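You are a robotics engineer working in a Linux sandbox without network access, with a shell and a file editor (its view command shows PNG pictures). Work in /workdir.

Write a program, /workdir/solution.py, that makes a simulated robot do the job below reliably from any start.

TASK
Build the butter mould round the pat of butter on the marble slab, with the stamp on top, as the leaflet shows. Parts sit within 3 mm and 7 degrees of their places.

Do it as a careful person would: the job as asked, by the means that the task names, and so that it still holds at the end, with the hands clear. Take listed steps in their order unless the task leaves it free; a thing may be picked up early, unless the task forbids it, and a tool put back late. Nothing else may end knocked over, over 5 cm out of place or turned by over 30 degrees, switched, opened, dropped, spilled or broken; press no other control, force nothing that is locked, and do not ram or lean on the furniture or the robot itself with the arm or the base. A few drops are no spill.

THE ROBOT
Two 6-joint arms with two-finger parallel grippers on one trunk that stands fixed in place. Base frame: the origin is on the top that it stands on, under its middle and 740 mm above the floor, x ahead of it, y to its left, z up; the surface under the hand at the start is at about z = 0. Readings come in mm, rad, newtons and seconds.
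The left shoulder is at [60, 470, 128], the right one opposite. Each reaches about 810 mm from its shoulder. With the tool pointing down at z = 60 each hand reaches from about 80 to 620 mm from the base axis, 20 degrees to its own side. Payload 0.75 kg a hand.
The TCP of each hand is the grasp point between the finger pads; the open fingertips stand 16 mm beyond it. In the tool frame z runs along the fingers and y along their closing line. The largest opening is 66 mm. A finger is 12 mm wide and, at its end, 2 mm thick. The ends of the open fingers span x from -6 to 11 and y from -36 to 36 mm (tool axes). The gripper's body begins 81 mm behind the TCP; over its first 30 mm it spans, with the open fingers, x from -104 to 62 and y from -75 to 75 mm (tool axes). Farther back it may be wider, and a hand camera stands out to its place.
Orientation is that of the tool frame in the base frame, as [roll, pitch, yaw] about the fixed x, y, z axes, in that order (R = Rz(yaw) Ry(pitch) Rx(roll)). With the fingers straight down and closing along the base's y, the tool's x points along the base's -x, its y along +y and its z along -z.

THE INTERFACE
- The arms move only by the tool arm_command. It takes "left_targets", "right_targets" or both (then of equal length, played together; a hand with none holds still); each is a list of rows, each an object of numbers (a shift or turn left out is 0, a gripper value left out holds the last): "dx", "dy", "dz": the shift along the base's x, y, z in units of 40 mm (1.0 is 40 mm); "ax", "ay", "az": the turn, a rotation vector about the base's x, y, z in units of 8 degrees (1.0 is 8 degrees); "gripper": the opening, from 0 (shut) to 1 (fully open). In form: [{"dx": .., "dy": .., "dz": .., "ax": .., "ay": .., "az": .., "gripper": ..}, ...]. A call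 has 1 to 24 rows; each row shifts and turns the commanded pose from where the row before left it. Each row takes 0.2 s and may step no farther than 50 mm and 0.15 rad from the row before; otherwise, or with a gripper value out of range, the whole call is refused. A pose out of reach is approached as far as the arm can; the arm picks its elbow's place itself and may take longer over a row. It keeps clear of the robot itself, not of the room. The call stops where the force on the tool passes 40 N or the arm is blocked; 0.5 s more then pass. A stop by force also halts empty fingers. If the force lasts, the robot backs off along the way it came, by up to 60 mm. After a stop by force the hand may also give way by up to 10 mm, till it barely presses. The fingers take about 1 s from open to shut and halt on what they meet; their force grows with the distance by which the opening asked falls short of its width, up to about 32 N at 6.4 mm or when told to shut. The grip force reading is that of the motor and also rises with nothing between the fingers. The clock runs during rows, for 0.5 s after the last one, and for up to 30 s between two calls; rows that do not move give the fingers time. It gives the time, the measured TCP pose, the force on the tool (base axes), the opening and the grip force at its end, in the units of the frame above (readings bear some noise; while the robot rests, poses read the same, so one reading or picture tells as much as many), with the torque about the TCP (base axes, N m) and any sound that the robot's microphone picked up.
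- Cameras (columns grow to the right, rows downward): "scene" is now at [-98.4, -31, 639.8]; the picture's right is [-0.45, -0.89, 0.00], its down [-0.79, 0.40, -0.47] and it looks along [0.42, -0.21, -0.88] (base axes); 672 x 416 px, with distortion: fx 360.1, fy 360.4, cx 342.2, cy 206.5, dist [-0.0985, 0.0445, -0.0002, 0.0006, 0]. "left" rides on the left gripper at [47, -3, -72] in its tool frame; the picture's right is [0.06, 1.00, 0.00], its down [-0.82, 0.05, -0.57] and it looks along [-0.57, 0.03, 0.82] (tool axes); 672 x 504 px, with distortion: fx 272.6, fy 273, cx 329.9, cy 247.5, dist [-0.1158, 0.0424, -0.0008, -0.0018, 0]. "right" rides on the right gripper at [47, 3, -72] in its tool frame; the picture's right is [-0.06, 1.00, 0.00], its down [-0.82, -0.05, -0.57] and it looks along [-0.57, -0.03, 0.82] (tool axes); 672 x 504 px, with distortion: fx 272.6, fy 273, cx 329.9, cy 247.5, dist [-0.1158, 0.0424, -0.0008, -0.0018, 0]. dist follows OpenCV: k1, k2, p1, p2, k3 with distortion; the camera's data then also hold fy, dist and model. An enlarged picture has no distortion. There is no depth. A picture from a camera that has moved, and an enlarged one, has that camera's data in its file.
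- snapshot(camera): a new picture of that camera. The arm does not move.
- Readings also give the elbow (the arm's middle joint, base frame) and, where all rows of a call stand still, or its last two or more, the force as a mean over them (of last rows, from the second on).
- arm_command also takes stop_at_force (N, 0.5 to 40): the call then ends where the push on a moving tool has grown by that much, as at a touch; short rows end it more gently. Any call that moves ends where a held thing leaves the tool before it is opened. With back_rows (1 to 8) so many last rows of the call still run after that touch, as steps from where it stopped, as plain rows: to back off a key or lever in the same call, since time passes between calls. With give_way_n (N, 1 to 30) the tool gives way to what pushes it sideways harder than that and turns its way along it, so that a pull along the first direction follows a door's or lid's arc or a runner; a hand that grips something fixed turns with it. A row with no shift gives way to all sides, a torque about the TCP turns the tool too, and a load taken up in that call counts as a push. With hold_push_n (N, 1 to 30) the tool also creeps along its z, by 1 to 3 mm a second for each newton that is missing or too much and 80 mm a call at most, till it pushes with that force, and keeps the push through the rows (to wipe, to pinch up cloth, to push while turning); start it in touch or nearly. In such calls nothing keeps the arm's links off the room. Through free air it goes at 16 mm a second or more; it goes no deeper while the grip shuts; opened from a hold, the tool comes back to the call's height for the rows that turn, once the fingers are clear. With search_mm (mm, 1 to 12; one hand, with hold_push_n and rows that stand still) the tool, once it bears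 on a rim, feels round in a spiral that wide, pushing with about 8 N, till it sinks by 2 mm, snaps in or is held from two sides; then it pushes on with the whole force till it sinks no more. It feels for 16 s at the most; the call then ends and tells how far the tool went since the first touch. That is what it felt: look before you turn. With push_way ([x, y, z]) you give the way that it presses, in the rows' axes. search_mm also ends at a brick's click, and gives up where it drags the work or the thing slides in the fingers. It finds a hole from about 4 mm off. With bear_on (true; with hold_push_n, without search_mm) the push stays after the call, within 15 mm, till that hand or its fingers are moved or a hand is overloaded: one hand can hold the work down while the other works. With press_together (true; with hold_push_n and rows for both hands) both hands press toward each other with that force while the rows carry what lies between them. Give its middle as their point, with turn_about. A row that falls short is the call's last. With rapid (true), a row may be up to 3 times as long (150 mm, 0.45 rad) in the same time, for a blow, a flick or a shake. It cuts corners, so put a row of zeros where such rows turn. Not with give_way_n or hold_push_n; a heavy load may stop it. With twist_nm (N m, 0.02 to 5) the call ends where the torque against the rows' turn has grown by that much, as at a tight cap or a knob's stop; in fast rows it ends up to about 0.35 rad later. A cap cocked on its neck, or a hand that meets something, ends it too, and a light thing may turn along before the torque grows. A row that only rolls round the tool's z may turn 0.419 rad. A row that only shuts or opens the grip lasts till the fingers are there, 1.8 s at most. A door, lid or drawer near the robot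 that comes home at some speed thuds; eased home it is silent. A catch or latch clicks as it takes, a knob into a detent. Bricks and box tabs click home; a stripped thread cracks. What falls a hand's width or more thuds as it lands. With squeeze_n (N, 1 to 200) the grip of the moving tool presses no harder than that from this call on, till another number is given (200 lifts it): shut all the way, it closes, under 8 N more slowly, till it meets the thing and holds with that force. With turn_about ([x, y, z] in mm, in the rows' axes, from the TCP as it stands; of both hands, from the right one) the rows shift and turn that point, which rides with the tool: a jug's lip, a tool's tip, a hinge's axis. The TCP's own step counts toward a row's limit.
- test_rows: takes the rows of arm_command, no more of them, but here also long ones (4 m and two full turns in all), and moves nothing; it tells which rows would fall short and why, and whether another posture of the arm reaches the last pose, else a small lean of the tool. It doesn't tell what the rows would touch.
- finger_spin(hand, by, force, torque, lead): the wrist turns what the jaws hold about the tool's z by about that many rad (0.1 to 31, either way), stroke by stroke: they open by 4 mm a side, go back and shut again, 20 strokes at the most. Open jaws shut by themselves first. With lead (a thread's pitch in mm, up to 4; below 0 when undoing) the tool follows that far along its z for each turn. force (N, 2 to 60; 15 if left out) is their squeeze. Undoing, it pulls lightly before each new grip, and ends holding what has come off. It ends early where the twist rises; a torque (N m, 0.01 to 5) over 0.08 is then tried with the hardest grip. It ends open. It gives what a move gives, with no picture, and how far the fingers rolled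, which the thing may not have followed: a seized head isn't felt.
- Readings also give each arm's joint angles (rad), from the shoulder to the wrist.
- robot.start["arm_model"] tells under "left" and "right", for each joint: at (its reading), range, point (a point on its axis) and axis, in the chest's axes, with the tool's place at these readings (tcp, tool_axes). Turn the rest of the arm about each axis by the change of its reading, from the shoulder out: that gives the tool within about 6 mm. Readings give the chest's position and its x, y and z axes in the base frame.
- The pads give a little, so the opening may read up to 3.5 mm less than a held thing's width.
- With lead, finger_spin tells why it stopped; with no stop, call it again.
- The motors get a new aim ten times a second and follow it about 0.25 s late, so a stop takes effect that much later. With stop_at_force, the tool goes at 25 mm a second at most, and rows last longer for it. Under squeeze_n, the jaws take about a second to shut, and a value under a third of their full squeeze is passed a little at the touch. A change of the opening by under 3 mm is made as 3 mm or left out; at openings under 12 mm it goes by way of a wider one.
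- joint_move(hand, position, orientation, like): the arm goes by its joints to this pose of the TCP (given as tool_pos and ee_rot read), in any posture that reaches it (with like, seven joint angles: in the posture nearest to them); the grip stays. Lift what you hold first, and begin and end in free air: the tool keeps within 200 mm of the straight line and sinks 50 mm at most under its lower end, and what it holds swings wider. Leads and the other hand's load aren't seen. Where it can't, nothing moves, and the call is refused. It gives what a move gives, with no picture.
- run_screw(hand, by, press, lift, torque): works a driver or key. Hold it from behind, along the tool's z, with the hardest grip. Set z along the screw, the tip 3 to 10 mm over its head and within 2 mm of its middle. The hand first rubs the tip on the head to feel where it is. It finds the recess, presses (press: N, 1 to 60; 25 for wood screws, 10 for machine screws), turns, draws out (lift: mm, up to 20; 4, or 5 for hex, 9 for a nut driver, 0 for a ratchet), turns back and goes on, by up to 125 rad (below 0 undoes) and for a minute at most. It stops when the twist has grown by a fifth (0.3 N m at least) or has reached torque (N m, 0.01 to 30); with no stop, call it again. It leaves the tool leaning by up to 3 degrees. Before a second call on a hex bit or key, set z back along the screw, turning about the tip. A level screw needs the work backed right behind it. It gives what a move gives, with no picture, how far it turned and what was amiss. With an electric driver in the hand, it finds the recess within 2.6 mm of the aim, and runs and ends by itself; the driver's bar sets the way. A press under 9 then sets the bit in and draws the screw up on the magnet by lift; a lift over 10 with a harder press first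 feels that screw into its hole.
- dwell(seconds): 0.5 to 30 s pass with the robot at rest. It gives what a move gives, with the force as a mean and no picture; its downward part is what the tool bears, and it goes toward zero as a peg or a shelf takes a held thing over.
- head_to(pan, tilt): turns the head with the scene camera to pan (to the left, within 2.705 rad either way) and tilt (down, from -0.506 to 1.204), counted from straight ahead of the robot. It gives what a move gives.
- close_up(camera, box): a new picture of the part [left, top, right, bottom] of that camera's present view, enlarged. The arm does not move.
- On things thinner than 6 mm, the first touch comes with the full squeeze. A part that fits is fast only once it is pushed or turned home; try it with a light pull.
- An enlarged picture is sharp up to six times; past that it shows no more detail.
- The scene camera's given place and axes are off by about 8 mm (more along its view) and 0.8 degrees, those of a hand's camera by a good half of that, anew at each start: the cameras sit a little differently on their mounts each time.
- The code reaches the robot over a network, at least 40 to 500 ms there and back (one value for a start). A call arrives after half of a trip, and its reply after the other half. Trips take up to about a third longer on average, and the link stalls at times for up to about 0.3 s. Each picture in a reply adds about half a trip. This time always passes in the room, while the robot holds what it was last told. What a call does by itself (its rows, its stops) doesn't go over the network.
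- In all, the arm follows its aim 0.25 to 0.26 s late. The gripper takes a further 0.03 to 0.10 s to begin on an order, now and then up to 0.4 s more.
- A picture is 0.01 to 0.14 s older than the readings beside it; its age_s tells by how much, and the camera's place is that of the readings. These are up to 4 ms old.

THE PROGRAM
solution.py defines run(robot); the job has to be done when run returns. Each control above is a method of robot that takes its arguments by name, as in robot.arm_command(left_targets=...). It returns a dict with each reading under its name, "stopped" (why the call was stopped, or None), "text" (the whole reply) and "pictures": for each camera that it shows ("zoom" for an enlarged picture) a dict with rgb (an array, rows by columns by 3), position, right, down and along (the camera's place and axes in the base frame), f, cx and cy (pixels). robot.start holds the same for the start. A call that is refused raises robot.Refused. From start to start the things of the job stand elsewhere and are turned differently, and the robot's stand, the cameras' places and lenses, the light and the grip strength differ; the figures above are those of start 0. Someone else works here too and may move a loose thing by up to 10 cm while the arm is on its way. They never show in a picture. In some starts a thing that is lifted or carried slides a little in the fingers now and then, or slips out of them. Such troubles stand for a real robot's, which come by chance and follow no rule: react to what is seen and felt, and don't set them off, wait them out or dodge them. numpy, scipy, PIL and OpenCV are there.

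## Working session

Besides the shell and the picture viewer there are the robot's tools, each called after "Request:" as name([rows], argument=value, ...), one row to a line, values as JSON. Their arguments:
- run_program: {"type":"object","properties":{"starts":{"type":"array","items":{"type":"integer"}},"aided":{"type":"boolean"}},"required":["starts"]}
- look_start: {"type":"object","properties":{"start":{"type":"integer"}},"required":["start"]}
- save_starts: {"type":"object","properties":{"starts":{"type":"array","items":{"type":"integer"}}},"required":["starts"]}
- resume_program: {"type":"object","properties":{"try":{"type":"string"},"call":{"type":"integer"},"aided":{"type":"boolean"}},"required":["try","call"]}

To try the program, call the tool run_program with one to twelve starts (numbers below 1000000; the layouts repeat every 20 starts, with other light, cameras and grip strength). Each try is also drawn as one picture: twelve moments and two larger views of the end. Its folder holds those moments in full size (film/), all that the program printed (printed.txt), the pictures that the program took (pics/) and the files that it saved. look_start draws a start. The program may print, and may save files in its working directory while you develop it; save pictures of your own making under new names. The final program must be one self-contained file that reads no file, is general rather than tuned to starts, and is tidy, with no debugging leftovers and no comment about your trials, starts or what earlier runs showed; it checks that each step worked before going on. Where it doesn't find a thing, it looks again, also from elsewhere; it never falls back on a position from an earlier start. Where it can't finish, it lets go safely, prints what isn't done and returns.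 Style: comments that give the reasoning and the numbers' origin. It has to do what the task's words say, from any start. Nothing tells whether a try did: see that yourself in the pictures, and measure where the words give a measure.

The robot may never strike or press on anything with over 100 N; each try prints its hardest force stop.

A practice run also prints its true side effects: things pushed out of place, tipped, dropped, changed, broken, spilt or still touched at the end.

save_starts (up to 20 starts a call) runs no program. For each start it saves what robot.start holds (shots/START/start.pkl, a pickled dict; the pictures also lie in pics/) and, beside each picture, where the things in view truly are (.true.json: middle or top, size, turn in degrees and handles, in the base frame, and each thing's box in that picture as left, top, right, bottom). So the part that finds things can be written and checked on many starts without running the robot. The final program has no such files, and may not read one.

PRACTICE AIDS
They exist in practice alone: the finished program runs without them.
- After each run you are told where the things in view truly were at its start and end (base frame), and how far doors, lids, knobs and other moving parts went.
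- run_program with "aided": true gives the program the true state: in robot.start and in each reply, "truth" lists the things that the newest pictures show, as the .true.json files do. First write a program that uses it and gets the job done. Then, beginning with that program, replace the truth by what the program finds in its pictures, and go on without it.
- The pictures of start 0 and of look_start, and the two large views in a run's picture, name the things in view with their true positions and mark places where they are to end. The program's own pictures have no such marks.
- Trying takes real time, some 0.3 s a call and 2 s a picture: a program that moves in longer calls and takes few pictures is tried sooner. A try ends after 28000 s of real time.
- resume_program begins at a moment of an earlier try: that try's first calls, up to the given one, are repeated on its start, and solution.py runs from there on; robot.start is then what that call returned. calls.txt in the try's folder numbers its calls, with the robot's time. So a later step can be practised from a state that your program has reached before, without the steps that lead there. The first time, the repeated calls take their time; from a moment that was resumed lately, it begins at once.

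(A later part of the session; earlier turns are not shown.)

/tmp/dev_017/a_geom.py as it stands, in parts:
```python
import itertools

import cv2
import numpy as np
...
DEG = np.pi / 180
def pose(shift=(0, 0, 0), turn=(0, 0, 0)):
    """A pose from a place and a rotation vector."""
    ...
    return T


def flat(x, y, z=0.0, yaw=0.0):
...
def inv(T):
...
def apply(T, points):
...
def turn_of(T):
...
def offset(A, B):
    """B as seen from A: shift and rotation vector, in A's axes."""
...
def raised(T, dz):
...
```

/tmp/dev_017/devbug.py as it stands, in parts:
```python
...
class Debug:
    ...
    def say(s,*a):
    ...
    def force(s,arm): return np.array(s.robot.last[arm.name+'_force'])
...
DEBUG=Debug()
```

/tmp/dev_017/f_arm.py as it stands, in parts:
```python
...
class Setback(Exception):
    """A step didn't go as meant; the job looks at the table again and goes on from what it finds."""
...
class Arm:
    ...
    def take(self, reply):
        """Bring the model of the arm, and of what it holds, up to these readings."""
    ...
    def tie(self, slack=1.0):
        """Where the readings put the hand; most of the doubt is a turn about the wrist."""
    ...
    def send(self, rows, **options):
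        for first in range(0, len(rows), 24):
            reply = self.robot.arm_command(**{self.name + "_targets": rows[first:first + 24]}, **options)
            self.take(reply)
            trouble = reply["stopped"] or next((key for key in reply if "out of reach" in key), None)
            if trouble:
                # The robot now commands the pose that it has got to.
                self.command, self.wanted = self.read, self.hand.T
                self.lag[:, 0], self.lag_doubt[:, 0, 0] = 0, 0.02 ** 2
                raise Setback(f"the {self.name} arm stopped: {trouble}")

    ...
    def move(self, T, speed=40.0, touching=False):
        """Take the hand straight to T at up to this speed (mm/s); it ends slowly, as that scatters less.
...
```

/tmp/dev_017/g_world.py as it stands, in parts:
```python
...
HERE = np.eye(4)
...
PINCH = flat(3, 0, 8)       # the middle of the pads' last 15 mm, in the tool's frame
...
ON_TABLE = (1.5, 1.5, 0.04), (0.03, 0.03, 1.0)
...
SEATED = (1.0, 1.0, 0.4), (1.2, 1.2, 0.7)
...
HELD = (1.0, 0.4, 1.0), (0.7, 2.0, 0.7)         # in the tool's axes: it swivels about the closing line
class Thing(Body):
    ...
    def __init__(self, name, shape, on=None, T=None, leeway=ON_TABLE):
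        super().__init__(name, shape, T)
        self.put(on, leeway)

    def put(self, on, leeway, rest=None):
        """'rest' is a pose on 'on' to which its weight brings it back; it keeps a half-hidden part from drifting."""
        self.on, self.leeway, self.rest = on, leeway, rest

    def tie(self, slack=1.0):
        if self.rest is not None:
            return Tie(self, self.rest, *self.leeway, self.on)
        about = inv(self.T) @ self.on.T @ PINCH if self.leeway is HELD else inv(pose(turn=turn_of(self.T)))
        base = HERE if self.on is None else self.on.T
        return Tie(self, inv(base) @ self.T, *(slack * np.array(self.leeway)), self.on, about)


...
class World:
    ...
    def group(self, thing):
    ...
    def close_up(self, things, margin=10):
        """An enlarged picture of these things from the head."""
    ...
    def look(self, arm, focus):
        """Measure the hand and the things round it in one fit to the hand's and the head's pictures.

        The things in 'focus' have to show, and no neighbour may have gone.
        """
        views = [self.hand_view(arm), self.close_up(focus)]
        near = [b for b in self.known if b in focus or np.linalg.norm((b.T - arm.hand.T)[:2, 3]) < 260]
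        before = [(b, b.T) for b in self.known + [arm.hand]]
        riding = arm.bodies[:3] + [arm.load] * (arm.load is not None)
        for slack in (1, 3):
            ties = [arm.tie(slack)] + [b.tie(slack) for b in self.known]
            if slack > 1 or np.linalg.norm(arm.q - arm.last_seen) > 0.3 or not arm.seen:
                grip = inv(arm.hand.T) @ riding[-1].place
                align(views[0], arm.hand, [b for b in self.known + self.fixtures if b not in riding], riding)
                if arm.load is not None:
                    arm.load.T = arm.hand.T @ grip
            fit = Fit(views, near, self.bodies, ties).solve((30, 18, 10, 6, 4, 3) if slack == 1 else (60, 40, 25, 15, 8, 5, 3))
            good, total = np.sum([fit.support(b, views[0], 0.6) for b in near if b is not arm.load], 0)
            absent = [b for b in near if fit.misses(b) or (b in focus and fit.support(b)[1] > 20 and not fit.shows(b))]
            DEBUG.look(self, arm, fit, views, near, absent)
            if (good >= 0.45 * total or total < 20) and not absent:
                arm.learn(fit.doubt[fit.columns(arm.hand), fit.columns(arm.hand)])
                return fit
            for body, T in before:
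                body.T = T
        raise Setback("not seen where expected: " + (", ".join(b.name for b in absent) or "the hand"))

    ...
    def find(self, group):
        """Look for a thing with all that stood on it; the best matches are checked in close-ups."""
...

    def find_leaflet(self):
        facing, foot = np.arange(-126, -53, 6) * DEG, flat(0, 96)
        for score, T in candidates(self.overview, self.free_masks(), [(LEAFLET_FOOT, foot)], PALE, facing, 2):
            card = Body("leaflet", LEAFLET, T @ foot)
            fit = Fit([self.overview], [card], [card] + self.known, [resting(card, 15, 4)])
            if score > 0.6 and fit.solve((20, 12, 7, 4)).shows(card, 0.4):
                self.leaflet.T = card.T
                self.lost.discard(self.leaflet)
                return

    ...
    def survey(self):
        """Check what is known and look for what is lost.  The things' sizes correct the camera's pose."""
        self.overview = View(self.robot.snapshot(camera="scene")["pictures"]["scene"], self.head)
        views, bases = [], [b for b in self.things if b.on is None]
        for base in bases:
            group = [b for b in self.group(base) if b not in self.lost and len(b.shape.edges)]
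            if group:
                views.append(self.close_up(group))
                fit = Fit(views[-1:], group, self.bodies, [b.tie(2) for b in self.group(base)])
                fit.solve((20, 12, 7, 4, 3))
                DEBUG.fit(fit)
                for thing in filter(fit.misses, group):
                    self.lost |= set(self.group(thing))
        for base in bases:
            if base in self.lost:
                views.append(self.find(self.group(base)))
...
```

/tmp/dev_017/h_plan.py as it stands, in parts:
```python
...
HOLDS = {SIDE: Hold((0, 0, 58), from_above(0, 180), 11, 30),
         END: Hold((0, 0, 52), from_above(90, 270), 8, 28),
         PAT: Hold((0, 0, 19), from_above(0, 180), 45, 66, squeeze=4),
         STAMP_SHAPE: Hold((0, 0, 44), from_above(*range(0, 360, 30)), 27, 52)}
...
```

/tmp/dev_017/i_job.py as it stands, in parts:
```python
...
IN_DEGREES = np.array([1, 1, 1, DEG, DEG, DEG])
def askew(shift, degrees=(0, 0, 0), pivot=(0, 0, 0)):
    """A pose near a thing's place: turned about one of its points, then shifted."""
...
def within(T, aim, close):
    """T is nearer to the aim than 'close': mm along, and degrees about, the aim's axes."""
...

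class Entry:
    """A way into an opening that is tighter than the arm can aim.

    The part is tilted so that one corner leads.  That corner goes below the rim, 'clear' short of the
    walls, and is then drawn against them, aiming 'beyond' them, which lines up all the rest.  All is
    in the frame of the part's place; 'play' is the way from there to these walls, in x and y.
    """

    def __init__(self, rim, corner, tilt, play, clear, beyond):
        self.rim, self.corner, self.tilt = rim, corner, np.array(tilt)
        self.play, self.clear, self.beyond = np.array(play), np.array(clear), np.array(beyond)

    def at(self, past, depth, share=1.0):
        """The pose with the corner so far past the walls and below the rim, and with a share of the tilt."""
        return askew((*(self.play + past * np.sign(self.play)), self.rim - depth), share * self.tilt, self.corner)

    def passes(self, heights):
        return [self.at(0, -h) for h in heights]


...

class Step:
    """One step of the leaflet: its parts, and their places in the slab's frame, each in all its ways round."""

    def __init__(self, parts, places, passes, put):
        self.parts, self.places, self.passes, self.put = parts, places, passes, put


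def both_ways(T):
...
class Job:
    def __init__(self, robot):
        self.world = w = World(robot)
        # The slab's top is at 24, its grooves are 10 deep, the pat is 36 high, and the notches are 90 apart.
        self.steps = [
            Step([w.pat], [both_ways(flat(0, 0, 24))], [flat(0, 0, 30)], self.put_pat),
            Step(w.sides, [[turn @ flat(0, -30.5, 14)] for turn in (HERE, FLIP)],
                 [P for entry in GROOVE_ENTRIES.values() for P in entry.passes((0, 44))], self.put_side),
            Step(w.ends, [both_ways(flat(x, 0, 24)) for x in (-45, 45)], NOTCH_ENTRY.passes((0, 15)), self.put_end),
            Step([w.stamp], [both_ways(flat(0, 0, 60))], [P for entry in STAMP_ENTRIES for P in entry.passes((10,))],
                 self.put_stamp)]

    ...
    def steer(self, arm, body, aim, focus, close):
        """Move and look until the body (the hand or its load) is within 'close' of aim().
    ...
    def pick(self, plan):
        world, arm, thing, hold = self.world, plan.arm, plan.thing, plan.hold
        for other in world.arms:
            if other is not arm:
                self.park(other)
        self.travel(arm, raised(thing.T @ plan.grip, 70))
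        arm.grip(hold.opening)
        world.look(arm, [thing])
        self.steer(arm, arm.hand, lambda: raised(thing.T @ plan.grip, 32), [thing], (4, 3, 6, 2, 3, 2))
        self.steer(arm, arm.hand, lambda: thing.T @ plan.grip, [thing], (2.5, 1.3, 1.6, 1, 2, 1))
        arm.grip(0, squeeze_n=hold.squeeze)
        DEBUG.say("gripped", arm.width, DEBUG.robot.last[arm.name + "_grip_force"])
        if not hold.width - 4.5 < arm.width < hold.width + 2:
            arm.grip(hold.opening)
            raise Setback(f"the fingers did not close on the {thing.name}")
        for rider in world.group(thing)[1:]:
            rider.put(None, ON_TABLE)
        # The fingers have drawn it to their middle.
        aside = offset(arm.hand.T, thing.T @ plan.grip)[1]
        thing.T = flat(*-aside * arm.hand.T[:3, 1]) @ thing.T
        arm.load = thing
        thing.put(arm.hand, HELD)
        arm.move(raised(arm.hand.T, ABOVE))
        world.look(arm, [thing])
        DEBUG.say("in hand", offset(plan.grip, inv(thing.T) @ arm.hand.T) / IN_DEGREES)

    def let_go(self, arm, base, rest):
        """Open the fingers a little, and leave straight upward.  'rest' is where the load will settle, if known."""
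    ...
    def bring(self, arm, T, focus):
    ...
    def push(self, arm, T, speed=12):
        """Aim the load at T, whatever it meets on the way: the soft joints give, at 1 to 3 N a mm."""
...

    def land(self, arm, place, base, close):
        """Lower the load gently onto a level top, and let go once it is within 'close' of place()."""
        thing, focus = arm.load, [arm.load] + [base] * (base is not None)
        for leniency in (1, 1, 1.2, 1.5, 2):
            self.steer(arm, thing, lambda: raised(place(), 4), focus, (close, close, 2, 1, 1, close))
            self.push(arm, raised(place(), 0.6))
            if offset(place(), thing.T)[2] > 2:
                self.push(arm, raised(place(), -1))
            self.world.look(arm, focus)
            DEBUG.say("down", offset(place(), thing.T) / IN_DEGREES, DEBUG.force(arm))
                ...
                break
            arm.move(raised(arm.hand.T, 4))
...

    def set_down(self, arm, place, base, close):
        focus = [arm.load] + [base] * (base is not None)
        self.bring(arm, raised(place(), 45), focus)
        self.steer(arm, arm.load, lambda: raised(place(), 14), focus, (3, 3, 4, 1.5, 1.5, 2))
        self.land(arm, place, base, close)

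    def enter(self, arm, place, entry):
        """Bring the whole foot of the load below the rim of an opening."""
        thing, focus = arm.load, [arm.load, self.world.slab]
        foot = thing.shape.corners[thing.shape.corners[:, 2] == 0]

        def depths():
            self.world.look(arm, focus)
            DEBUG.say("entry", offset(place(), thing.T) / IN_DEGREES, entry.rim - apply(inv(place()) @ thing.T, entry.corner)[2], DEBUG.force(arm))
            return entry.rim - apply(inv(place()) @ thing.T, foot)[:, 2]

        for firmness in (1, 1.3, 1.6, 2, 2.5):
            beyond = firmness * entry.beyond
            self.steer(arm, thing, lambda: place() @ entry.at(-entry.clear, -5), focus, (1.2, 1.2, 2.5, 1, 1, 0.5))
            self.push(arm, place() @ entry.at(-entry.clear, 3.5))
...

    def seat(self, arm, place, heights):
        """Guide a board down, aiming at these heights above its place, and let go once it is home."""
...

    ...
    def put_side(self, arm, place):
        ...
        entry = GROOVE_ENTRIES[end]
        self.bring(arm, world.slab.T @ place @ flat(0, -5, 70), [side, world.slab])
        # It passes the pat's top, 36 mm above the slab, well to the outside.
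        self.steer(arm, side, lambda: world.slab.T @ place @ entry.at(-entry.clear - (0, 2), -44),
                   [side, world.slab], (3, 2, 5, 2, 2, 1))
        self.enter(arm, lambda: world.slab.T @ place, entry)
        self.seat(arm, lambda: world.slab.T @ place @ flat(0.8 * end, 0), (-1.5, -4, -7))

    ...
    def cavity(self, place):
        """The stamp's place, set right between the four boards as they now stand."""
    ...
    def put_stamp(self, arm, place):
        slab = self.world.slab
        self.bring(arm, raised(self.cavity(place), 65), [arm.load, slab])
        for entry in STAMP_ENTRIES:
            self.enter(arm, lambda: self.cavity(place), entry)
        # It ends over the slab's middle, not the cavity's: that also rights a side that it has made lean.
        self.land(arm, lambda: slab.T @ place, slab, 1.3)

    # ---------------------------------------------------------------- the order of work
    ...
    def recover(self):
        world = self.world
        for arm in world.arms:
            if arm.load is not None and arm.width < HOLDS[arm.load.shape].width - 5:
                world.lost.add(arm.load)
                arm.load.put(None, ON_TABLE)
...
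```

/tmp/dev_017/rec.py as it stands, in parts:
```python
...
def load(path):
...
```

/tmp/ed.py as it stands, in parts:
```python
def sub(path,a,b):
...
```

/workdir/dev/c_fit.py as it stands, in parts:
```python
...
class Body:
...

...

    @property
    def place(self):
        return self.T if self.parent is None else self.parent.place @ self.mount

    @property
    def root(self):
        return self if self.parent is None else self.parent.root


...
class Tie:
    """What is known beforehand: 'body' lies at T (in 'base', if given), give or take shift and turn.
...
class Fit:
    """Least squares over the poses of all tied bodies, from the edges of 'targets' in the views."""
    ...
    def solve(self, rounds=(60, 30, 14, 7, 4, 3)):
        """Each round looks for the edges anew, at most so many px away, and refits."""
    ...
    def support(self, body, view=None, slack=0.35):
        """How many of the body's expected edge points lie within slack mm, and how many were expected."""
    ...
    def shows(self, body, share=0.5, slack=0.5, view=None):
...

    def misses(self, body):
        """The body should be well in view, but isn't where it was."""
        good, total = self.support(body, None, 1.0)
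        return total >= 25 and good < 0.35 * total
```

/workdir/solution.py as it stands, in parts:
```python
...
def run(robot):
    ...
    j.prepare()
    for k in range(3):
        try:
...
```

View /tmp/m.jpg

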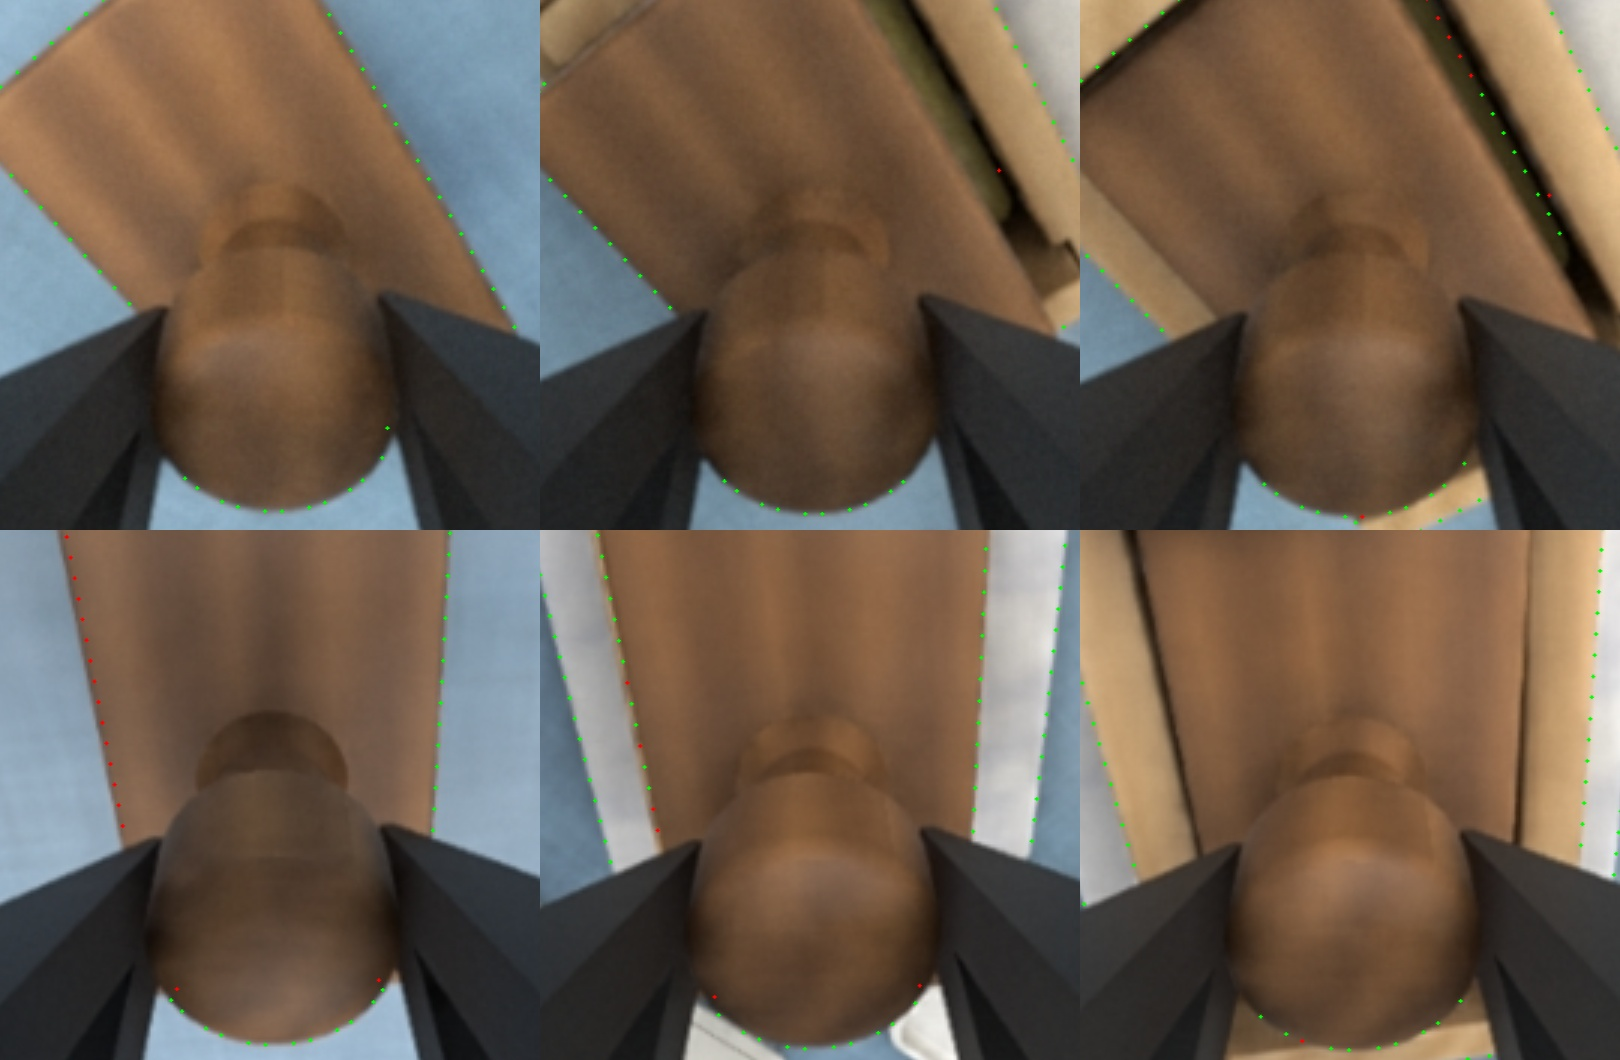

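```bash
cd /workdir/dev; python3 - <<'E'
import sys; sys.path.insert(0,'/tmp')
from ed import sub
sub('g_world.py','''        if self.rest is not None:
            return Tie(self, self.rest, *self.leeway, self.on)
        about = inv(self.T) @ self.on.T @ PINCH if self.leeway is HELD else inv(pose(turn=turn_of(self.T)))
        base = HERE if self.on is None else self.on.T
        return Tie(self, inv(base) @ self.T, *(slack * np.array(self.leeway)), self.on, about)
''','''        about = inv(self.T) @ self.on.T @ PINCH if self.leeway is HELD else inv(pose(turn=turn_of(self.T)))
        return Tie(self, self.seat if self.rest is None else self.rest, *(slack * np.array(self.leeway)), self.on, about)
''')
sub('g_world.py','''    def put(self, on, leeway, rest=None):
        """'rest' is a pose on 'on' to which its weight brings it back; it keeps a half-hidden part from drifting."""
''','''    @property
    def seat(self):
        """Its pose on what it stands on."""
        return self.T if self.on is None else inv(self.on.T) @ self.T

    def put(self, on, leeway, rest=None):
        """'rest' is a seat near which it must stay; that keeps the fit of a half-hidden part from drifting."""
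''')
sub('g_world.py','''        self.put(on, leeway)

    @''','''        self.put(on, leeway)
        self.haunts = []        # where to look for it first if it gets lost, as (on, leeway, seat)

    @''')
sub('g_world.py','''absent = [b for b in near if fit.misses(b) or (b in focus and fit.support(b)[1] > 20 and not fit.shows(b))]''',
'''absent = [b for b in near if fit.misses(b, 0.5 if b in focus else 0.35, views[0] if b is arm.load else None)]''')
sub('c_fit.py','''    def misses(self, body):
        """The body should be well in view, but isn't where it was."""
        good, total = self.support(body, None, 1.0)
        return total >= 25 and good < 0.35 * total''','''    def misses(self, body, share=0.35, view=None):
        """The body should be well in view, but isn't where it was."""
        good, total = self.support(body, view, 0.7)
        return total >= 25 and good < share * total''')
sub('g_world.py','''    def find_leaflet(self):''','''    def find_at_haunts(self, thing):
        for on, leeway, seat in thing.haunts:
            thing.put(on, leeway)
            thing.T = seat if on is None else on.T @ seat
            view = self.close_up([thing], 20)
            fit = Fit([view], [thing], self.bodies + [thing], [thing.tie(3)]).solve((30, 20, 12, 7, 4, 3))
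            DEBUG.fit(fit)
            if fit.shows(thing, 0.7):
                self.lost.discard(thing)
                return view
        thing.put(None, ON_TABLE)
        thing.T = HERE
        return None

    def find_leaflet(self):''')
sub('g_world.py','''        for base in bases:
            if base in self.lost:
                views.append(self.find(self.group(base)))
''','''        views += [self.find_at_haunts(b) for b in self.things if b in self.lost and b.haunts]
        for base in [b for b in self.things if b.on is None]:
            if base in self.lost:
                views.append(self.find(self.group(base)))
''')
sub('f_arm.py','''            if trouble:
''','''            if self.load is not None and self.width < 3:
                trouble = trouble or "its fingers are empty"
            if trouble:
''')
s=open('i_job.py').read()
a=s.index('class Entry:'); b=s.index('class Step:')
s=s[:a]+'''Stage = namedtuple("Stage", "past_x past_y depth roll pitch need", defaults=(None,))


class Entry:
    """A way into an opening that is tighter than the arm can aim.

    The part is tilted so that one corner leads.  That corner goes below the rim short of the walls, and
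    is then drawn against them, which lines up all the rest.  All is in the frame of the part's place;
    'play' is the way from there to these walls.  Each stage aims the corner so far past the walls and
    below the rim, at a roll and pitch (degrees), and has worked if it gets deeper than 'need'.
    The first stage hovers, the second dips, and the last brings in the whole foot.
    """

    def __init__(self, rim, corner, play, *stages):
        self.rim, self.corner, self.play, self.stages = rim, corner, np.array(play), [Stage(*s) for s in stages]
        self.toward = np.sign(self.play)

    def at(self, stage):
        shift = self.play + self.toward * stage[:2]
        return askew((*shift, self.rim - stage.depth), (stage.roll, stage.pitch, 0), self.corner)

    def hover(self, **changes):
        return self.at(self.stages[0]._replace(**changes))


# A groove leaves a side 1 mm each way along it and 0.3 mm across.  The side leans away from the pat, and
# at 8 degrees both of its lower edges are in from a depth of 1.5 mm on.
GROOVE_ENTRIES = {end: Entry(10, (64 * end, -5.5, 0), (end, -0.3),
                             (-6, -1.7, -5, 8, 6 * end), (-6, -1.7, 1.5, 8, 6 * end), (-6, 2.5, 3.5, 8, 6 * end, 2.2),
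                             (1.5, 0.8, 6, 0, 6 * end, 3), (1, 0, 8.5, 0, 1.2 * end, 1.2)) for end in (-1, 1)}
# The sides lean over under very little force, so the ends and the stamp hardly press them.
NOTCH_ENTRY = Entry(52, (0, 28.2, 0), (0, 0.8),
                    (0, -2.2, -5, -8, 0), (0, -2.2, 3, -8, 0), (0, 0.5, 4, -8, 0, 1.2), (0, 0.2, 9, -1.5, 0, 1.2))
# The stamp passes the tops of the ends first, and those of the sides 14 mm lower.
STAMP_ENTRIES = (Entry(30, (40, 0, 0), (1, 0),
                       (-3, 0, -5, 0, 5), (-3, 0, 3, 0, 5), (1, 0, 4, 0, 5, 1.2), (0.3, 0, 8, 0, 1, 1.2)),
                 Entry(16, (0, 24, 0), (0, 1),
                       (0, -2, -5, -5, 0), (0, -1.5, 2, -5, 0), (0, 0.1, 3, -5, 0, 0.8), (0, 0.1, 7, -1, 0, 1.2)))


'''+s[b:]
a=s.index('    def enter('); b=s.index('    def seat(')
s=s[:a]+'''    def feel_in(self, arm, place, entry):
        """Go through an entry's stages.  Where friction holds the corner back, the aim moves on."""
        thing, extra = arm.load, np.zeros(3)
        foot = thing.shape.corners[thing.shape.corners[:, 2] == 0]
        self.push(arm, place() @ entry.at(entry.stages[1]))
        for stage in entry.stages[2:]:
            for _ in range(4):
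                self.push(arm, place() @ flat(*extra) @ entry.at(stage), 8)
                self.world.look(arm, [thing, self.world.slab])
                T = inv(place()) @ thing.T
                corner = apply(T, entry.corner)
                past = ((corner - entry.corner)[:2] - entry.play) * entry.toward
                depth = entry.rim - (apply(T, foot)[:, 2].max() if stage is entry.stages[-1] else corner[2])
                DEBUG.say("entry", entry.stages.index(stage), offset(place(), thing.T) / IN_DEGREES, "past", past, "depth", round(depth, 1), extra)
                pressed = np.array(stage[:2]) > 0
                short = pressed & (past < (-1.2, -0.7))
                if depth > stage.need and (stage is entry.stages[-1] or not short.any()):
                    break
                if np.any(pressed & (past > 1.2)) and corner[2] > entry.rim - 0.5:
                    return False        # it stands on the rim, beyond the opening
                extra += np.r_[1.8 * short * entry.toward, -1.2 * (depth < 0.5 or not short.any())]
            else:
                return False
            extra *= (0.5, 0.5, 0)
        return True

    def enter(self, arm, place, entry):
        """Bring the whole foot of the load below the rim of an opening."""
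        focus = [arm.load, self.world.slab]
        for _ in range(5):
            self.steer(arm, arm.load, lambda: place() @ entry.hover(), focus, (1.5, 1.1, 2, 1, 1, 0.6))
            if self.feel_in(arm, place, entry):
                return
            DEBUG.say("AGAIN")
            arm.move(raised(arm.hand.T, 9))
            self.world.look(arm, focus)
        raise Setback(f"the {arm.load.name} does not go in")

'''+s[b:]
open('i_job.py','w').write(s)
sub('a_geom.py','import itertools\n','import itertools\nfrom collections import namedtuple\n')
sub('i_job.py','''                 [P for entry in GROOVE_ENTRIES.values() for P in entry.passes((0, 44))], self.put_side),
            Step(w.ends, [both_ways(flat(x, 0, 24)) for x in (-45, 45)], NOTCH_ENTRY.passes((0, 15)), self.put_end),
            Step([w.stamp], [both_ways(flat(0, 0, 60))], [P for entry in STAMP_ENTRIES for P in entry.passes((10,))],
                 self.put_stamp)]''','''                 [entry.hover() for entry in GROOVE_ENTRIES.values()] + [flat(0, 0, 54)], self.put_side),
            Step(w.ends, [both_ways(flat(x, 0, 24)) for x in (-45, 45)], [NOTCH_ENTRY.hover()], self.put_end),
            Step([w.stamp], [both_ways(flat(0, 0, 60))], [entry.hover() for entry in STAMP_ENTRIES], self.put_stamp)]''')
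sub('i_job.py','''        self.bring(arm, world.slab.T @ place @ flat(0, -5, 70), [side, world.slab])
        # It passes the pat's top, 36 mm above the slab, well to the outside.
        self.steer(arm, side, lambda: world.slab.T @ place @ entry.at(-entry.clear - (0, 2), -44),
                   [side, world.slab], (3, 2, 5, 2, 2, 1))
''','''        self.bring(arm, world.slab.T @ place @ flat(0, -8, 70), [side, world.slab])
        # It comes down beside the pat, which stands 36 mm high, well to the outside.
        self.steer(arm, side, lambda: world.slab.T @ place @ entry.hover(past_y=4, depth=-9),
                   [side, world.slab], (3, 2.5, 4, 2, 2, 1))
''')
sub('i_job.py','''        for entry in STAMP_ENTRIES:
            self.enter(arm, lambda: self.cavity(place), entry)
        # It ends over the slab's middle, not the cavity's: that also rights a side that it has made lean.
        self.land(arm, lambda: slab.T @ place, slab, 1.3)
''','''        stamp.put(arm.hand, HELD, stamp.seat)       # inside the mould little of it shows
        for entry in STAMP_ENTRIES:
            self.enter(arm, lambda: self.cavity(place), entry)
        # It ends over the slab's middle, so that no side stays leaning, and is let go just short of the pat.
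        self.steer(arm, stamp, lambda: raised(slab.T @ place, 3), [stamp, slab], (1.4, 1.1, 1.8, 2, 2, 1.5))
        x, y, _, _, _, yaw = offset(slab.T @ place, stamp.T)
        self.let_go(arm, slab, slab.T @ place @ flat(x, y, 0, yaw))
''')
sub('i_job.py','''        slab = self.world.slab
        self.bring(arm, raised(self.cavity(place), 65), [arm.load, slab])
''','''        stamp, slab = arm.load, self.world.slab
        self.bring(arm, raised(self.cavity(place), 65), [stamp, slab])
''')
s=open('i_job.py').read()
a=s.index('    def land('); b=s.index('    def feel_in(')
s=s[:a]+'''    def set_down(self, arm, place, base, close):
        """Stand the load gently on a level top, within 'close' of place()."""
        thing, focus = arm.load, [arm.load] + [base] * (base is not None)
        self.bring(arm, raised(place(), 45), focus)
        self.steer(arm, thing, lambda: raised(place(), 14), focus, (3, 3, 4, 1.5, 1.5, 2))
        for leniency in (1, 1, 1.2, 1.5, 2):
            self.steer(arm, thing, lambda: raised(place(), 4), focus, (close, close, 2, 1, 1, close))
            self.push(arm, raised(place(), 0.3))
            if offset(place(), thing.T)[2] > 1.8:
                self.push(arm, raised(place(), -1.2))
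            self.world.look(arm, focus)
            DEBUG.say("down", offset(place(), thing.T) / IN_DEGREES, DEBUG.force(arm))
            if within(thing.T, place(), leniency * np.array((close, close, 2.2, 3, 3, 2 * close))):
                break
            arm.move(raised(arm.hand.T, 4))
        x, y, z, _, _, yaw = offset(place(), thing.T)
        self.let_go(arm, base, place() @ flat(x, y, 0, yaw) if z < 5 else None)

'''+s[b:]
open('i_job.py','w').write(s)
sub('i_job.py','''        for rider in world.group(thing)[1:]:
''','''        thing.haunts = [(thing.on, thing.leeway, thing.seat), (world.slab, SEATED, inv(world.slab.T) @ plan.goal)]
        for rider in world.group(thing)[1:]:
''')
sub('i_job.py','''        for arm in world.arms:
            if arm.load is not None and arm.width < HOLDS[arm.load.shape].width - 5:
''','''        reply = world.robot.dwell(seconds=2.0)      # fingers that have lost their load get time to shut
        for arm in world.arms:
            arm.take(reply)
            if arm.load is not None and arm.width < 3:
''')
E
sed -i 's/^    for k in range(3):/    for k in range(4):/' /workdir/solution.py; python3 /tmp/t5.py 2>/dev/null
```

```text
0 but:l18/ 1.4 sid:r 0/ 0.3 sid:r 0/ 0.3 end:l12/ 1.0 end:r24/ 2.1 sta:r 0/ 0.1 0 0.3
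1 but:l18/ 1.4 sid:r 0/ 0.3 sid:r 0/ 0.4 end:r 0/ 0.5 end:l 6/ 1.0 sta:r 0/ 0.1 0 0.3
2 but:l12/ 0.9 sid:r 0/ 0.3 sid:r 0/ 0.6 end:l 6/ 0.5 end:r18/ 1.1 sta:r 6/ 0.3 0 0.3
3 but:l 0/ 0.3 sid:r 6/ 0.6 sid:r 6/ 0.6 end:l 0/ 0.2 end:l 6/ 0.6 sta:r 6/ 0.4 0 0.3
4 but:l12/ 0.8 sid:r 0/ 0.3 sid:r 0/ 0.3 end:l 6/ 0.4 end:l18/ 1.5 sta:r 0/ 0.2 0 0.3
5 but:l 0/ 0.2 sid:r 6/ 0.7 sid:r18/ 2.3 end:l 0/ 0.1 end:l 0/ 0.2 sta:r12/ 0.7 0 0.3
6 but:l 0/ 0.4 sid:r 0/ 0.4 sid:r 0/ 0.8 end:l 0/ 0.2 end:l 6/ 1.7 sta:r 6/ 0.5 0 0.6
7 but:l24/ 2.8 sid:r 6/ 0.5 sid:r 0/ 0.7 end:r12/ 1.1 end:l18/ 1.2 sta:r 6/ 0.4 0 0.2
8 but:l30/ 2.7 sid:r 0/ 0.5 sid:r 6/ 0.9 end:l24/ 2.5 end:l 0/ 0.3 VIA [180.   0.] end:r 6/ 0.3 sta:r 6/ 0.5 0 0.3
9 but:l18/ 1.4 sid:r 0/ 0.3 sid:r12/ 1.1 end:l12/ 0.8 end:l30/ 2.9 sta:r 6/ 0.5 0 0.3
10 but:l36/ 5.1 sid:r 6/ 0.6 sid:r 6/ 0.8 end:r 0/ 0.4 end:l18/ 1.2 sta:r 6/ 0.4 0 0.3
11 but:l 6/ 0.5 sid:r 0/ 0.3 sid:r 0/ 0.6 end:l 6/ 0.3 end:l12/ 0.8 sta:r 6/ 0.3 0 0.3
12 but:l 0/ 0.3 sid:r 0/ 0.5 sid:r 6/ 0.8 end:l 0/ 0.2 end:l 6/ 0.7 sta:r 6/ 0.5 0 0.3
13 but:l 0/ 0.4 sid:r 0/ 0.4 sid:r 0/ 0.6 end:l 0/ 0.2 end:l12/ 0.8 sta:r 6/ 0.3 0 0.3
14 but:l12/ 0.7 sid:r 0/ 0.3 sid:r 0/ 0.4 end:l 0/ 0.4 end:r30/ 2.8 sta:r 0/ 0.3 0 0.3
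15 but:l12/ 1.0 sid:r 0/ 0.3 sid:r 0/ 0.4 end:l 6/ 0.7 end:l 6/ 0.5 VIA [140. -40.] end:r 0/ 0.1 sta:rnan/ 0.2 0 0.3
16 but:l 6/ 0.4 sid:r12/ 1.5 sid:r24/ 2.2 end:l 0/ 0.2 end:l 6/ 0.6 sta:l12/ 0.8 0 0.3
17 but:l12/ 0.8 sid:r 0/ 0.3 sid:r 0/ 0.4 end:l 0/ 0.5 end:l 0/ 0.2 VIA [340. 120.] end:r30/ 2.3 sta:r 0/ 0.3 0 0.6
18 but:l 0/ 0.2 sid:r 6/ 0.6 sid:l24/ 2.6 end:l 0/ 0.2 end:l 0/ 0.3 sta:l 0/ 0.2 2 0.3
19 but:l 0/ 0.2 sid:r 6/ 0.7 sid:r 6/ 0.8 end:l 0/ 0.2 end:l 0/ 0.3 sta:r12/ 0.6 0 0.3
```

Request:
run_program(starts=[16,8,10,12], aided=true)

```text
start 16: the program ran to its end; ended at 376 s after 309 calls; force stops 0; side effects: none; picture: runs/018_start16/film.png
truly, at the start (base frame, mm): grooved marble slab middle [338.0, 52.0, 12.0], turned -100.0 degrees; long mould side middle [372.0, -147.0, 39.0], turned -88.0 degrees; short mould end middle [162.0, 174.0, 41.0], turned -68.0 degrees; long mould side middle [428.0, -145.0, 39.0], turned -88.0 degrees; short mould end middle [182.0, 124.0, 41.0], turned -68.0 degrees; pat of butter middle [389.0, 256.0, 22.0], turned -88.0 degrees; butter stamp middle [154.0, -111.0, 28.0], turned 90.0 degrees; butter dish middle [389.0, 256.0, 6.0], turned -92.0 degrees; long slotted block middle [400.0, -146.0, 10.0], turned -88.0 degrees; small slotted block middle [172.0, 149.0, 10.0], turned -68.0 degrees; leaflet middle [590.0, 11.0, 133.0], turned -94.0 degrees
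truly, at the end (base frame, mm): grooved marble slab middle [338.0, 52.0, 12.0], turned -100.0 degrees; long mould side middle [369.0, 48.0, 45.0], turned 80.0 degrees; short mould end middle [346.0, 97.0, 57.0], turned 82.0 degrees; long mould side middle [309.0, 57.0, 45.0], turned -100.0 degrees; short mould end middle [331.0, 8.0, 57.0], turned 82.0 degrees; butter stamp middle [339.0, 51.0, 88.0], turned 81.0 degrees; butter dish middle [389.0, 256.0, 6.0], turned -92.0 degrees; long slotted block middle [397.0, -147.0, 10.0], turned -89.0 degrees; small slotted block middle [171.0, 152.0, 10.0], turned -68.0 degrees
to do None
476.00932812690735

start 8: the program ran to its end; ended at 393 s after 323 calls; force stops 0; side effects: none; picture: runs/018_start8/film.png
truly, at the start (base frame, mm): grooved marble slab middle [394.0, -74.0, 12.0], turned 91.0 degrees; long mould side middle [316.0, -277.0, 39.0], turned -126.0 degrees; short mould end middle [281.0, 123.0, 41.0], turned -106.0 degrees; long mould side middle [361.0, -311.0, 39.0], turned -126.0 degrees; short mould end middle [266.0, 71.0, 41.0], turned -106.0 degrees; pat of butter middle [418.0, 133.0, 22.0], turned -93.0 degrees; butter stamp middle [149.0, -176.0, 28.0], turned 47.0 degrees; small slotted block middle [274.0, 97.0, 10.0], turned -106.0 degrees; long slotted block middle [338.0, -294.0, 10.0], turned -126.0 degrees; butter dish middle [418.0, 133.0, 6.0], turned -97.0 degrees; leaflet middle [592.0, -12.0, 133.0], turned -92.0 degrees
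truly, at the end (base frame, mm): grooved marble slab middle [394.0, -74.0, 12.0], turned 91.0 degrees; long mould side middle [424.0, -74.0, 45.0], turned 91.0 degrees; short mould end middle [395.0, -119.0, 57.0], turned 91.0 degrees; long mould side middle [363.0, -75.0, 45.0], turned -89.0 degrees; short mould end middle [392.0, -29.0, 57.0], turned -89.0 degrees; butter stamp middle [393.0, -74.0, 88.0], turned -88.0 degrees; long slotted block middle [338.0, -294.0, 10.0], turned -126.0 degrees; butter dish middle [418.0, 133.0, 6.0], turned -97.0 degrees; small slotted block middle [274.0, 98.0, 10.0], turned -106.0 degrees
to do None
482.0238583087921

start 10: the program ran to its end; ended at 404 s after 299 calls; force stops 0; side effects: none; picture: runs/018_start10/film.png
truly, at the start (base frame, mm): grooved marble slab middle [361.0, -53.0, 12.0], turned 47.0 degrees; long mould side middle [320.0, -250.0, 39.0], turned -112.0 degrees; short mould end middle [176.0, 78.0, 41.0], turned -75.0 degrees; long mould side middle [372.0, -271.0, 39.0], turned -112.0 degrees; short mould end middle [191.0, 26.0, 41.0], turned -75.0 degrees; pat of butter middle [417.0, 146.0, 22.0], turned -84.0 degrees; butter stamp middle [134.0, -177.0, 28.0], turned -1.0 degrees; butter dish middle [417.0, 146.0, 6.0], turned -88.0 degrees; long slotted block middle [346.0, -260.0, 10.0], turned -112.0 degrees; small slotted block middle [183.0, 52.0, 10.0], turned -75.0 degrees; leaflet middle [608.0, -131.0, 133.0], turned -88.0 degrees
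truly, at the end (base frame, mm): grooved marble slab middle [361.0, -53.0, 12.0], turned 47.0 degrees; long mould side middle [339.0, -32.0, 45.0], turned -133.0 degrees; short mould end middle [392.0, -20.0, 57.0], turned -133.0 degrees; long mould side middle [384.0, -73.0, 45.0], turned 47.0 degrees; short mould end middle [331.0, -86.0, 57.0], turned 47.0 degrees; pat of butter middle [361.0, -53.0, 42.0], turned -133.0 degrees; butter stamp middle [362.0, -52.0, 88.0], turned -133.0 degrees; long slotted block middle [346.0, -260.0, 10.0], turned -112.0 degrees; butter dish middle [417.0, 146.0, 6.0], turned -88.0 degrees; small slotted block middle [183.0, 52.0, 10.0], turned -75.0 degrees; leaflet middle [608.0, -131.0, 133.0], turned -88.0 degrees
to do None
497.73364448547363

start 12: the program ran to its end; ended at 491 s after 350 calls; force stops 0; side effects: none; picture: runs/018_start12/film.png
truly, at the start (base frame, mm): grooved marble slab middle [228.0, 13.0, 12.0], turned 99.0 degrees; long mould side middle [294.0, -231.0, 39.0], turned -105.0 degrees; short mould end middle [242.0, 246.0, 41.0], turned -111.0 degrees; long mould side middle [348.0, -246.0, 39.0], turned -105.0 degrees; short mould end middle [222.0, 196.0, 41.0], turned -111.0 degrees; pat of butter middle [415.0, 200.0, 22.0], turned -98.0 degrees; butter stamp middle [169.0, -293.0, 28.0], turned 167.0 degrees; leaflet middle [515.0, -111.0, 133.0], turned -94.0 degrees; small slotted block middle [232.0, 221.0, 10.0], turned -111.0 degrees; butter dish middle [415.0, 200.0, 6.0], turned -102.0 degrees; long slotted block middle [321.0, -239.0, 10.0], turned -105.0 degrees
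truly, at the end (base frame, mm): grooved marble slab middle [228.0, 13.0, 12.0], turned 99.0 degrees; long mould side middle [198.0, 9.0, 45.0], turned -81.0 degrees; short mould end middle [235.0, -31.0, 57.0], turned 98.0 degrees; long mould side middle [258.0, 18.0, 45.0], turned 99.0 degrees; short mould end middle [222.0, 59.0, 57.0], turned -82.0 degrees; pat of butter middle [228.0, 13.0, 42.0], turned -81.0 degrees; butter stamp middle [228.0, 13.0, 88.0], turned -81.0 degrees; long slotted block middle [320.0, -239.0, 10.0], turned -105.0 degrees; small slotted block middle [232.0, 222.0, 10.0], turned -112.0 degrees; butter dish middle [415.0, 200.0, 6.0], turned -102.0 degrees; leaflet middle [515.0, -111.0, 133.0], turned -94.0 degrees
to do None
573.5150835514069
```

```bash
cd /workdir; cat > /tmp/score.py <<'E'
"""last true pose of each part against its place; and the troubles in the log"""
import sys,re,glob; sys.path.insert(0,'/workdir/dev')
from a_geom import *
from rec import load
NOM={'butter':(0,0,42),'stamp':(0,0,88),'side+':(0,30.5,45),'side-':(0,-30.5,45),'end+':(45,0,57),'end-':(-45,0,57)}
for d in sorted(glob.glob(f'/workdir/runs/{sys.argv[1]}_*')):
    L=load(d+'/rec.pkl'); S=None; last={}
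    for i,(n,k,r) in enumerate(L):
        tr=r.get('truth') or []
        for t in tr:
            if 'slab' in t['name']: S=flat(*t['centre'][:2],0,t['yaw']*DEG); sy=t['yaw']
        for t in tr:
            if S is None or not any(w in t['name'] for w in ('mould','pat of','stamp')): continue
            p=apply(inv(S),t['centre'])
            if np.abs(p[:2]).max()>70: continue
            key=t['name'].split()[-1]+('' if 'butter' in t['name'] else '+-'[int(p[1 if 'side' in t['name'] else 0]<0)])
            last[key]=(np.linalg.norm(p-NOM[key]),abs((t['yaw']-sy+90)%180-90),t['tilt'])
    log=open(d+'/log.txt').read()
    print(d.split('/')[-1],len(L),' '.join(f'{k}:{last[k][0]:.1f}/{max(last[k][1:]):.0f}' if k in last else k+':-' for k in NOM),'again',log.count('AGAIN'),'absent',log.count('ABSENT'),'setb',log.count('SETBACK'))
E
python3 /tmp/score.py 018; for s in 16 8; do grep "entry\|AGAIN\|seat\|PUT" runs/018_start$s/log.txt | cut -c1-130; done
```

```text
018_start10 300 butter:0.0/0 stamp:1.4/0 side+:0.4/0 side-:1.1/0 end+:0.3/0 end-:0.7/0 again 1 absent 0 setb 0
018_start12 351 butter:0.0/0 stamp:0.0/0 side+:0.8/0 side-:0.3/0 end+:1.9/1 end-:0.4/1 again 2 absent 1 setb 0
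018_start16 310 butter:1.0/1 stamp:1.4/1 side+:1.6/0 side-:1.1/0 end+:0.9/2 end-:0.7/2 again 1 absent 0 setb 0
018_start8 324 butter:1.0/1 stamp:1.0/1 side+:0.7/0 side-:0.7/0 end+:1.2/0 end-:0.2/0 again 0 absent 0 setb 0
[59] PUT pat of butter [ 0.31 -0.64  0.24 -0.34 -0.17  0.94]
[89] entry 2 [ 3.35 -0.83 14.57  7.07 -5.53 -0.37] past [-4.65 -0.3 ] depth 2.2 [0. 0. 0.]
[92] entry 3 [-0.63  0.44 10.71  0.1  -6.56 -0.03] past [-0.78 -0.77] depth 6.6 [0. 0. 0.]
[95] entry 3 [-0.67  0.51 11.61 -0.05 -7.36 -0.02] past [-0.85 -0.84] depth 6.6 [ 0.  -1.8  0. ]
[98] entry 3 [-0.64  0.44 11.03  0.27 -6.79 -0.04] past [-0.81 -0.8 ] depth 6.6 [ 0.  -3.6  0. ]
[101] entry 3 [-0.59 -0.04 10.82  0.42 -6.63 -0.42] past [-0.8  -0.76] depth 6.6 [ 0.  -5.4  0. ]
[101] AGAIN
[112] entry 2 [ 4.15 -0.88 14.31  7.22 -5.77 -0.42] past [-5.47 -0.33] depth 2.8 [0. 0. 0.]
[115] entry 3 [-0.55 -0.44 10.14  0.34 -6.3  -0.38] past [-0.8  -0.31] depth 6.9 [0. 0. 0.]
[118] entry 4 [-0.67  0.19  2.3  -0.35 -2.06 -0.  ] past [-0.37 -0.49] depth 5.4 [0. 0. 0.]
[121] seat -1.5 [-0.08 -0.06  0.08 -0.24 -0.06  0.05] [4.  7.8 0.2] 10.3
[125] PUT long side [-1.    0.17 -0.14  0.09  0.05 -0.03]
[157] entry 2 [-4.81 -1.   14.26  8.03  5.98  0.18] past [-6.18 -0.02] depth 3.1 [0. 0. 0.]
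[160] entry 3 [ 0.81 -0.53 11.8   1.06  6.08  0.06] past [-0.55  0.1 ] depth 5.1 [0. 0. 0.]
[163] entry 4 [ 0.67  0.08  5.03 -0.13  1.31  0.11] past [-0.33 -0.5 ] depth 3.5 [0. 0. 0.]
[166] seat -1.5 [-0.45 -0.06  0.99 -0.18 -0.05  0.25] [ 5.   7.7 -1.2] 10.3
[170] PUT long side [-0.2   0.09 -0.05  0.08  0.09  0.15]
[199] entry 2 [-0.52  0.12 52.35 -8.04  0.08 -0.08] past [-0.   -0.96] depth 3.6 [0. 0. 0.]
[202] entry 2 [-0.22  1.22 52.02 -7.96  0.04 -0.19] past [-0.    0.15] depth 3.9 [0.  1.8 0. ]
[205] entry 3 [ 0.59  1.88 45.08 -1.45 -0.4  -0.21] past [0.   1.07] depth 6.2 [0.  0.9 0. ]
[208] seat 25 [ 0.35 -1.08 28.71  0.08 -0.03  0.45] [ 5.2 -5.6  0.2] 6.8
[211] seat -1 [ 0.06 -2.38  0.92 -0.78 -0.23  0.32] [0.3 0.5 2.5] 6.8
[215] PUT short end [-0.44 -0.89  0.1   0.08 -0.04 -0.67]
[245] entry 2 [-0.88  1.87 51.56 -7.3   0.15 -0.11] past [-0.    0.84] depth 4.0 [0. 0. 0.]
[248] entry 3 [ 0.18  1.46 42.45 -2.32  0.13  0.03] past [0.   0.64] depth 8.4 [0. 0. 0.]
[251] seat 25 [ 0.29 -0.05 24.51 -0.76 -0.06  0.25] [ 2.  -3.  -1.3] 6.8
[254] seat -1 [ 0.39  0.87  0.88 -0.97  0.12 -0.05] [1.2 0.2 2.4] 6.8
[258] PUT short end [ 0.91  0.35  0.   -0.04  0.08 -0.65]
[283] entry 2 [ 1.    0.94 28.76  0.03  5.28 -0.42] past [-0.17  0.  ] depth 4.9 [0. 0. 0.]
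[286] entry 3 [ 1.6   2.11 21.05  0.69  0.96  0.15] past [0.6 0. ] depth 8.0 [0. 0. 0.]
[293] entry 2 [ 0.68  0.87 12.83 -4.68 -0.75 -0.26] past [ 0.   -0.21] depth 5.1 [0. 0. 0.]
[296] entry 3 [ 0.53  1.75  7.71 -1.16  0.21 -0.17] past [0.   0.74] depth 7.7 [0. 0. 0.]
[304] PUT stamp [-0.47  0.69 -0.04  0.09 -0.76 -0.17]
[44] PUT pat of butter [-0.28 -0.65  0.29 -0.18 -0.26  0.4 ]
[73] entry 2 [-4.4  -1.22 16.73  8.49  6.24  0.2 ] past [-5.8   0.13] depth 1.0 [0. 0. 0.]
[76] entry 2 [-4.4  -1.01 16.51  8.56  6.21  0.28] past [-5.8  -0.18] depth 1.2 [ 0.   0.  -1.2]
[79] entry 2 [-3.99 -0.9  15.44  8.75  6.21  0.33] past [-5.38 -0.37] depth 2.3 [ 0.   0.  -2.4]
[82] entry 3 [ 1.   -1.   13.68  1.86  6.04  0.78] past [-0.3  -0.28] depth 3.2 [ 0.  0. -0.]
[85] entry 4 [ 0.85 -0.13  5.04  0.37  1.91  0.05] past [-0.19 -0.23] depth 2.8 [ 0.  0. -0.]
[88] seat -1.5 [0.27 0.12 1.23 0.79 0.07 0.04] [-2.8 -3.6 -0.3] 10.2
[92] PUT long side [ 0.96 -0.31 -0.07  0.04 -0.02  0.04]
[123] entry 2 [ 4.56 -1.16 13.64  8.07 -5.87 -0.23] past [-5.91  0.09] depth 3.6 [0. 0. 0.]
[126] entry 3 [-0.92  0.26 12.22 -0.01 -6.08  0.45] past [-0.48 -0.05] depth 4.6 [0. 0. 0.]
[129] entry 4 [-0.86 -0.51  5.63 -1.22 -2.64 -0.07] past [-0.19  0.17] depth 1.3 [0. 0. 0.]
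[132] seat -1.5 [-0.26 -0.43  0.54 -0.18 -0.37 -0.09] [-4.6 -3.8 -0.1] 10.2
[136] PUT long side [-1.05 -0.13 -0.02 -0.48  0.06 -0.05]
[168] entry 2 [ 0.13  2.53 51.98 -7.94  0.03  0.22] past [0.   1.46] depth 3.9 [0. 0. 0.]
[171] entry 3 [-0.07 -2.29 42.39 -4.19 -0.25  0.31] past [-0.   -3.16] depth 7.5 [0. 0. 0.]
[174] seat 25 [ 0.61  0.8  22.29  0.22 -0.31 -0.02] [ 0.  -0.2  0.7] 7.0
[177] seat -1 [ 0.07  0.4  -0.77  0.02  0.01  0.5 ] [ 2.3 -3.9  5.3] 7.0
[181] PUT short end [ 0.79 -0.08 -0.06  0.14 -0.02  0.78]
[229] PUT short end [ 2.87  2.9   0.01 -0.   -0.   -0.16]
[254] entry 2 [ 0.06  1.28 51.28 -7.72 -0.23 -0.15] past [0.   0.23] depth 4.5 [0. 0. 0.]
[257] entry 3 [-0.28  1.48 44.3  -3.16  0.32 -0.04] past [-0.    0.64] depth 6.1 [0. 0. 0.]
[260] seat 25 [-0.36  1.92 26.14  0.06  0.    0.01] [5.7 6.1 0.1] 7.0
[263] seat -1 [-0.36  3.13  0.11  2.49 -0.07  0.17] [1.1 0.6 2.7] 7.0
[267] PUT short end [-1.31  1.22 -0.17 -0.1   0.21 -0.1 ]
[295] entry 2 [ 1.52 -0.2  28.61 -0.09  4.38  0.4 ] past [0.4 0. ] depth 4.4 [0. 0. 0.]
[298] entry 3 [ 1.34 -1.62 23.61  0.23  1.37 -0.12] past [ 0.32 -0.  ] depth 5.3 [0. 0. 0.]
[306] entry 2 [-1.04  1.12 16.7  -4.46  1.41 -0.99] past [-0.    0.04] depth 1.2 [0. 0. 0.]
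[309] entry 3 [ 0.82  1.99  9.19 -2.01 -0.54 -0.2 ] past [0.   0.97] depth 5.6 [0. 0. 0.]
[318] PUT stamp [ 0.07 -1.29 -0.79 -0.37 -0.   -0.01]
```

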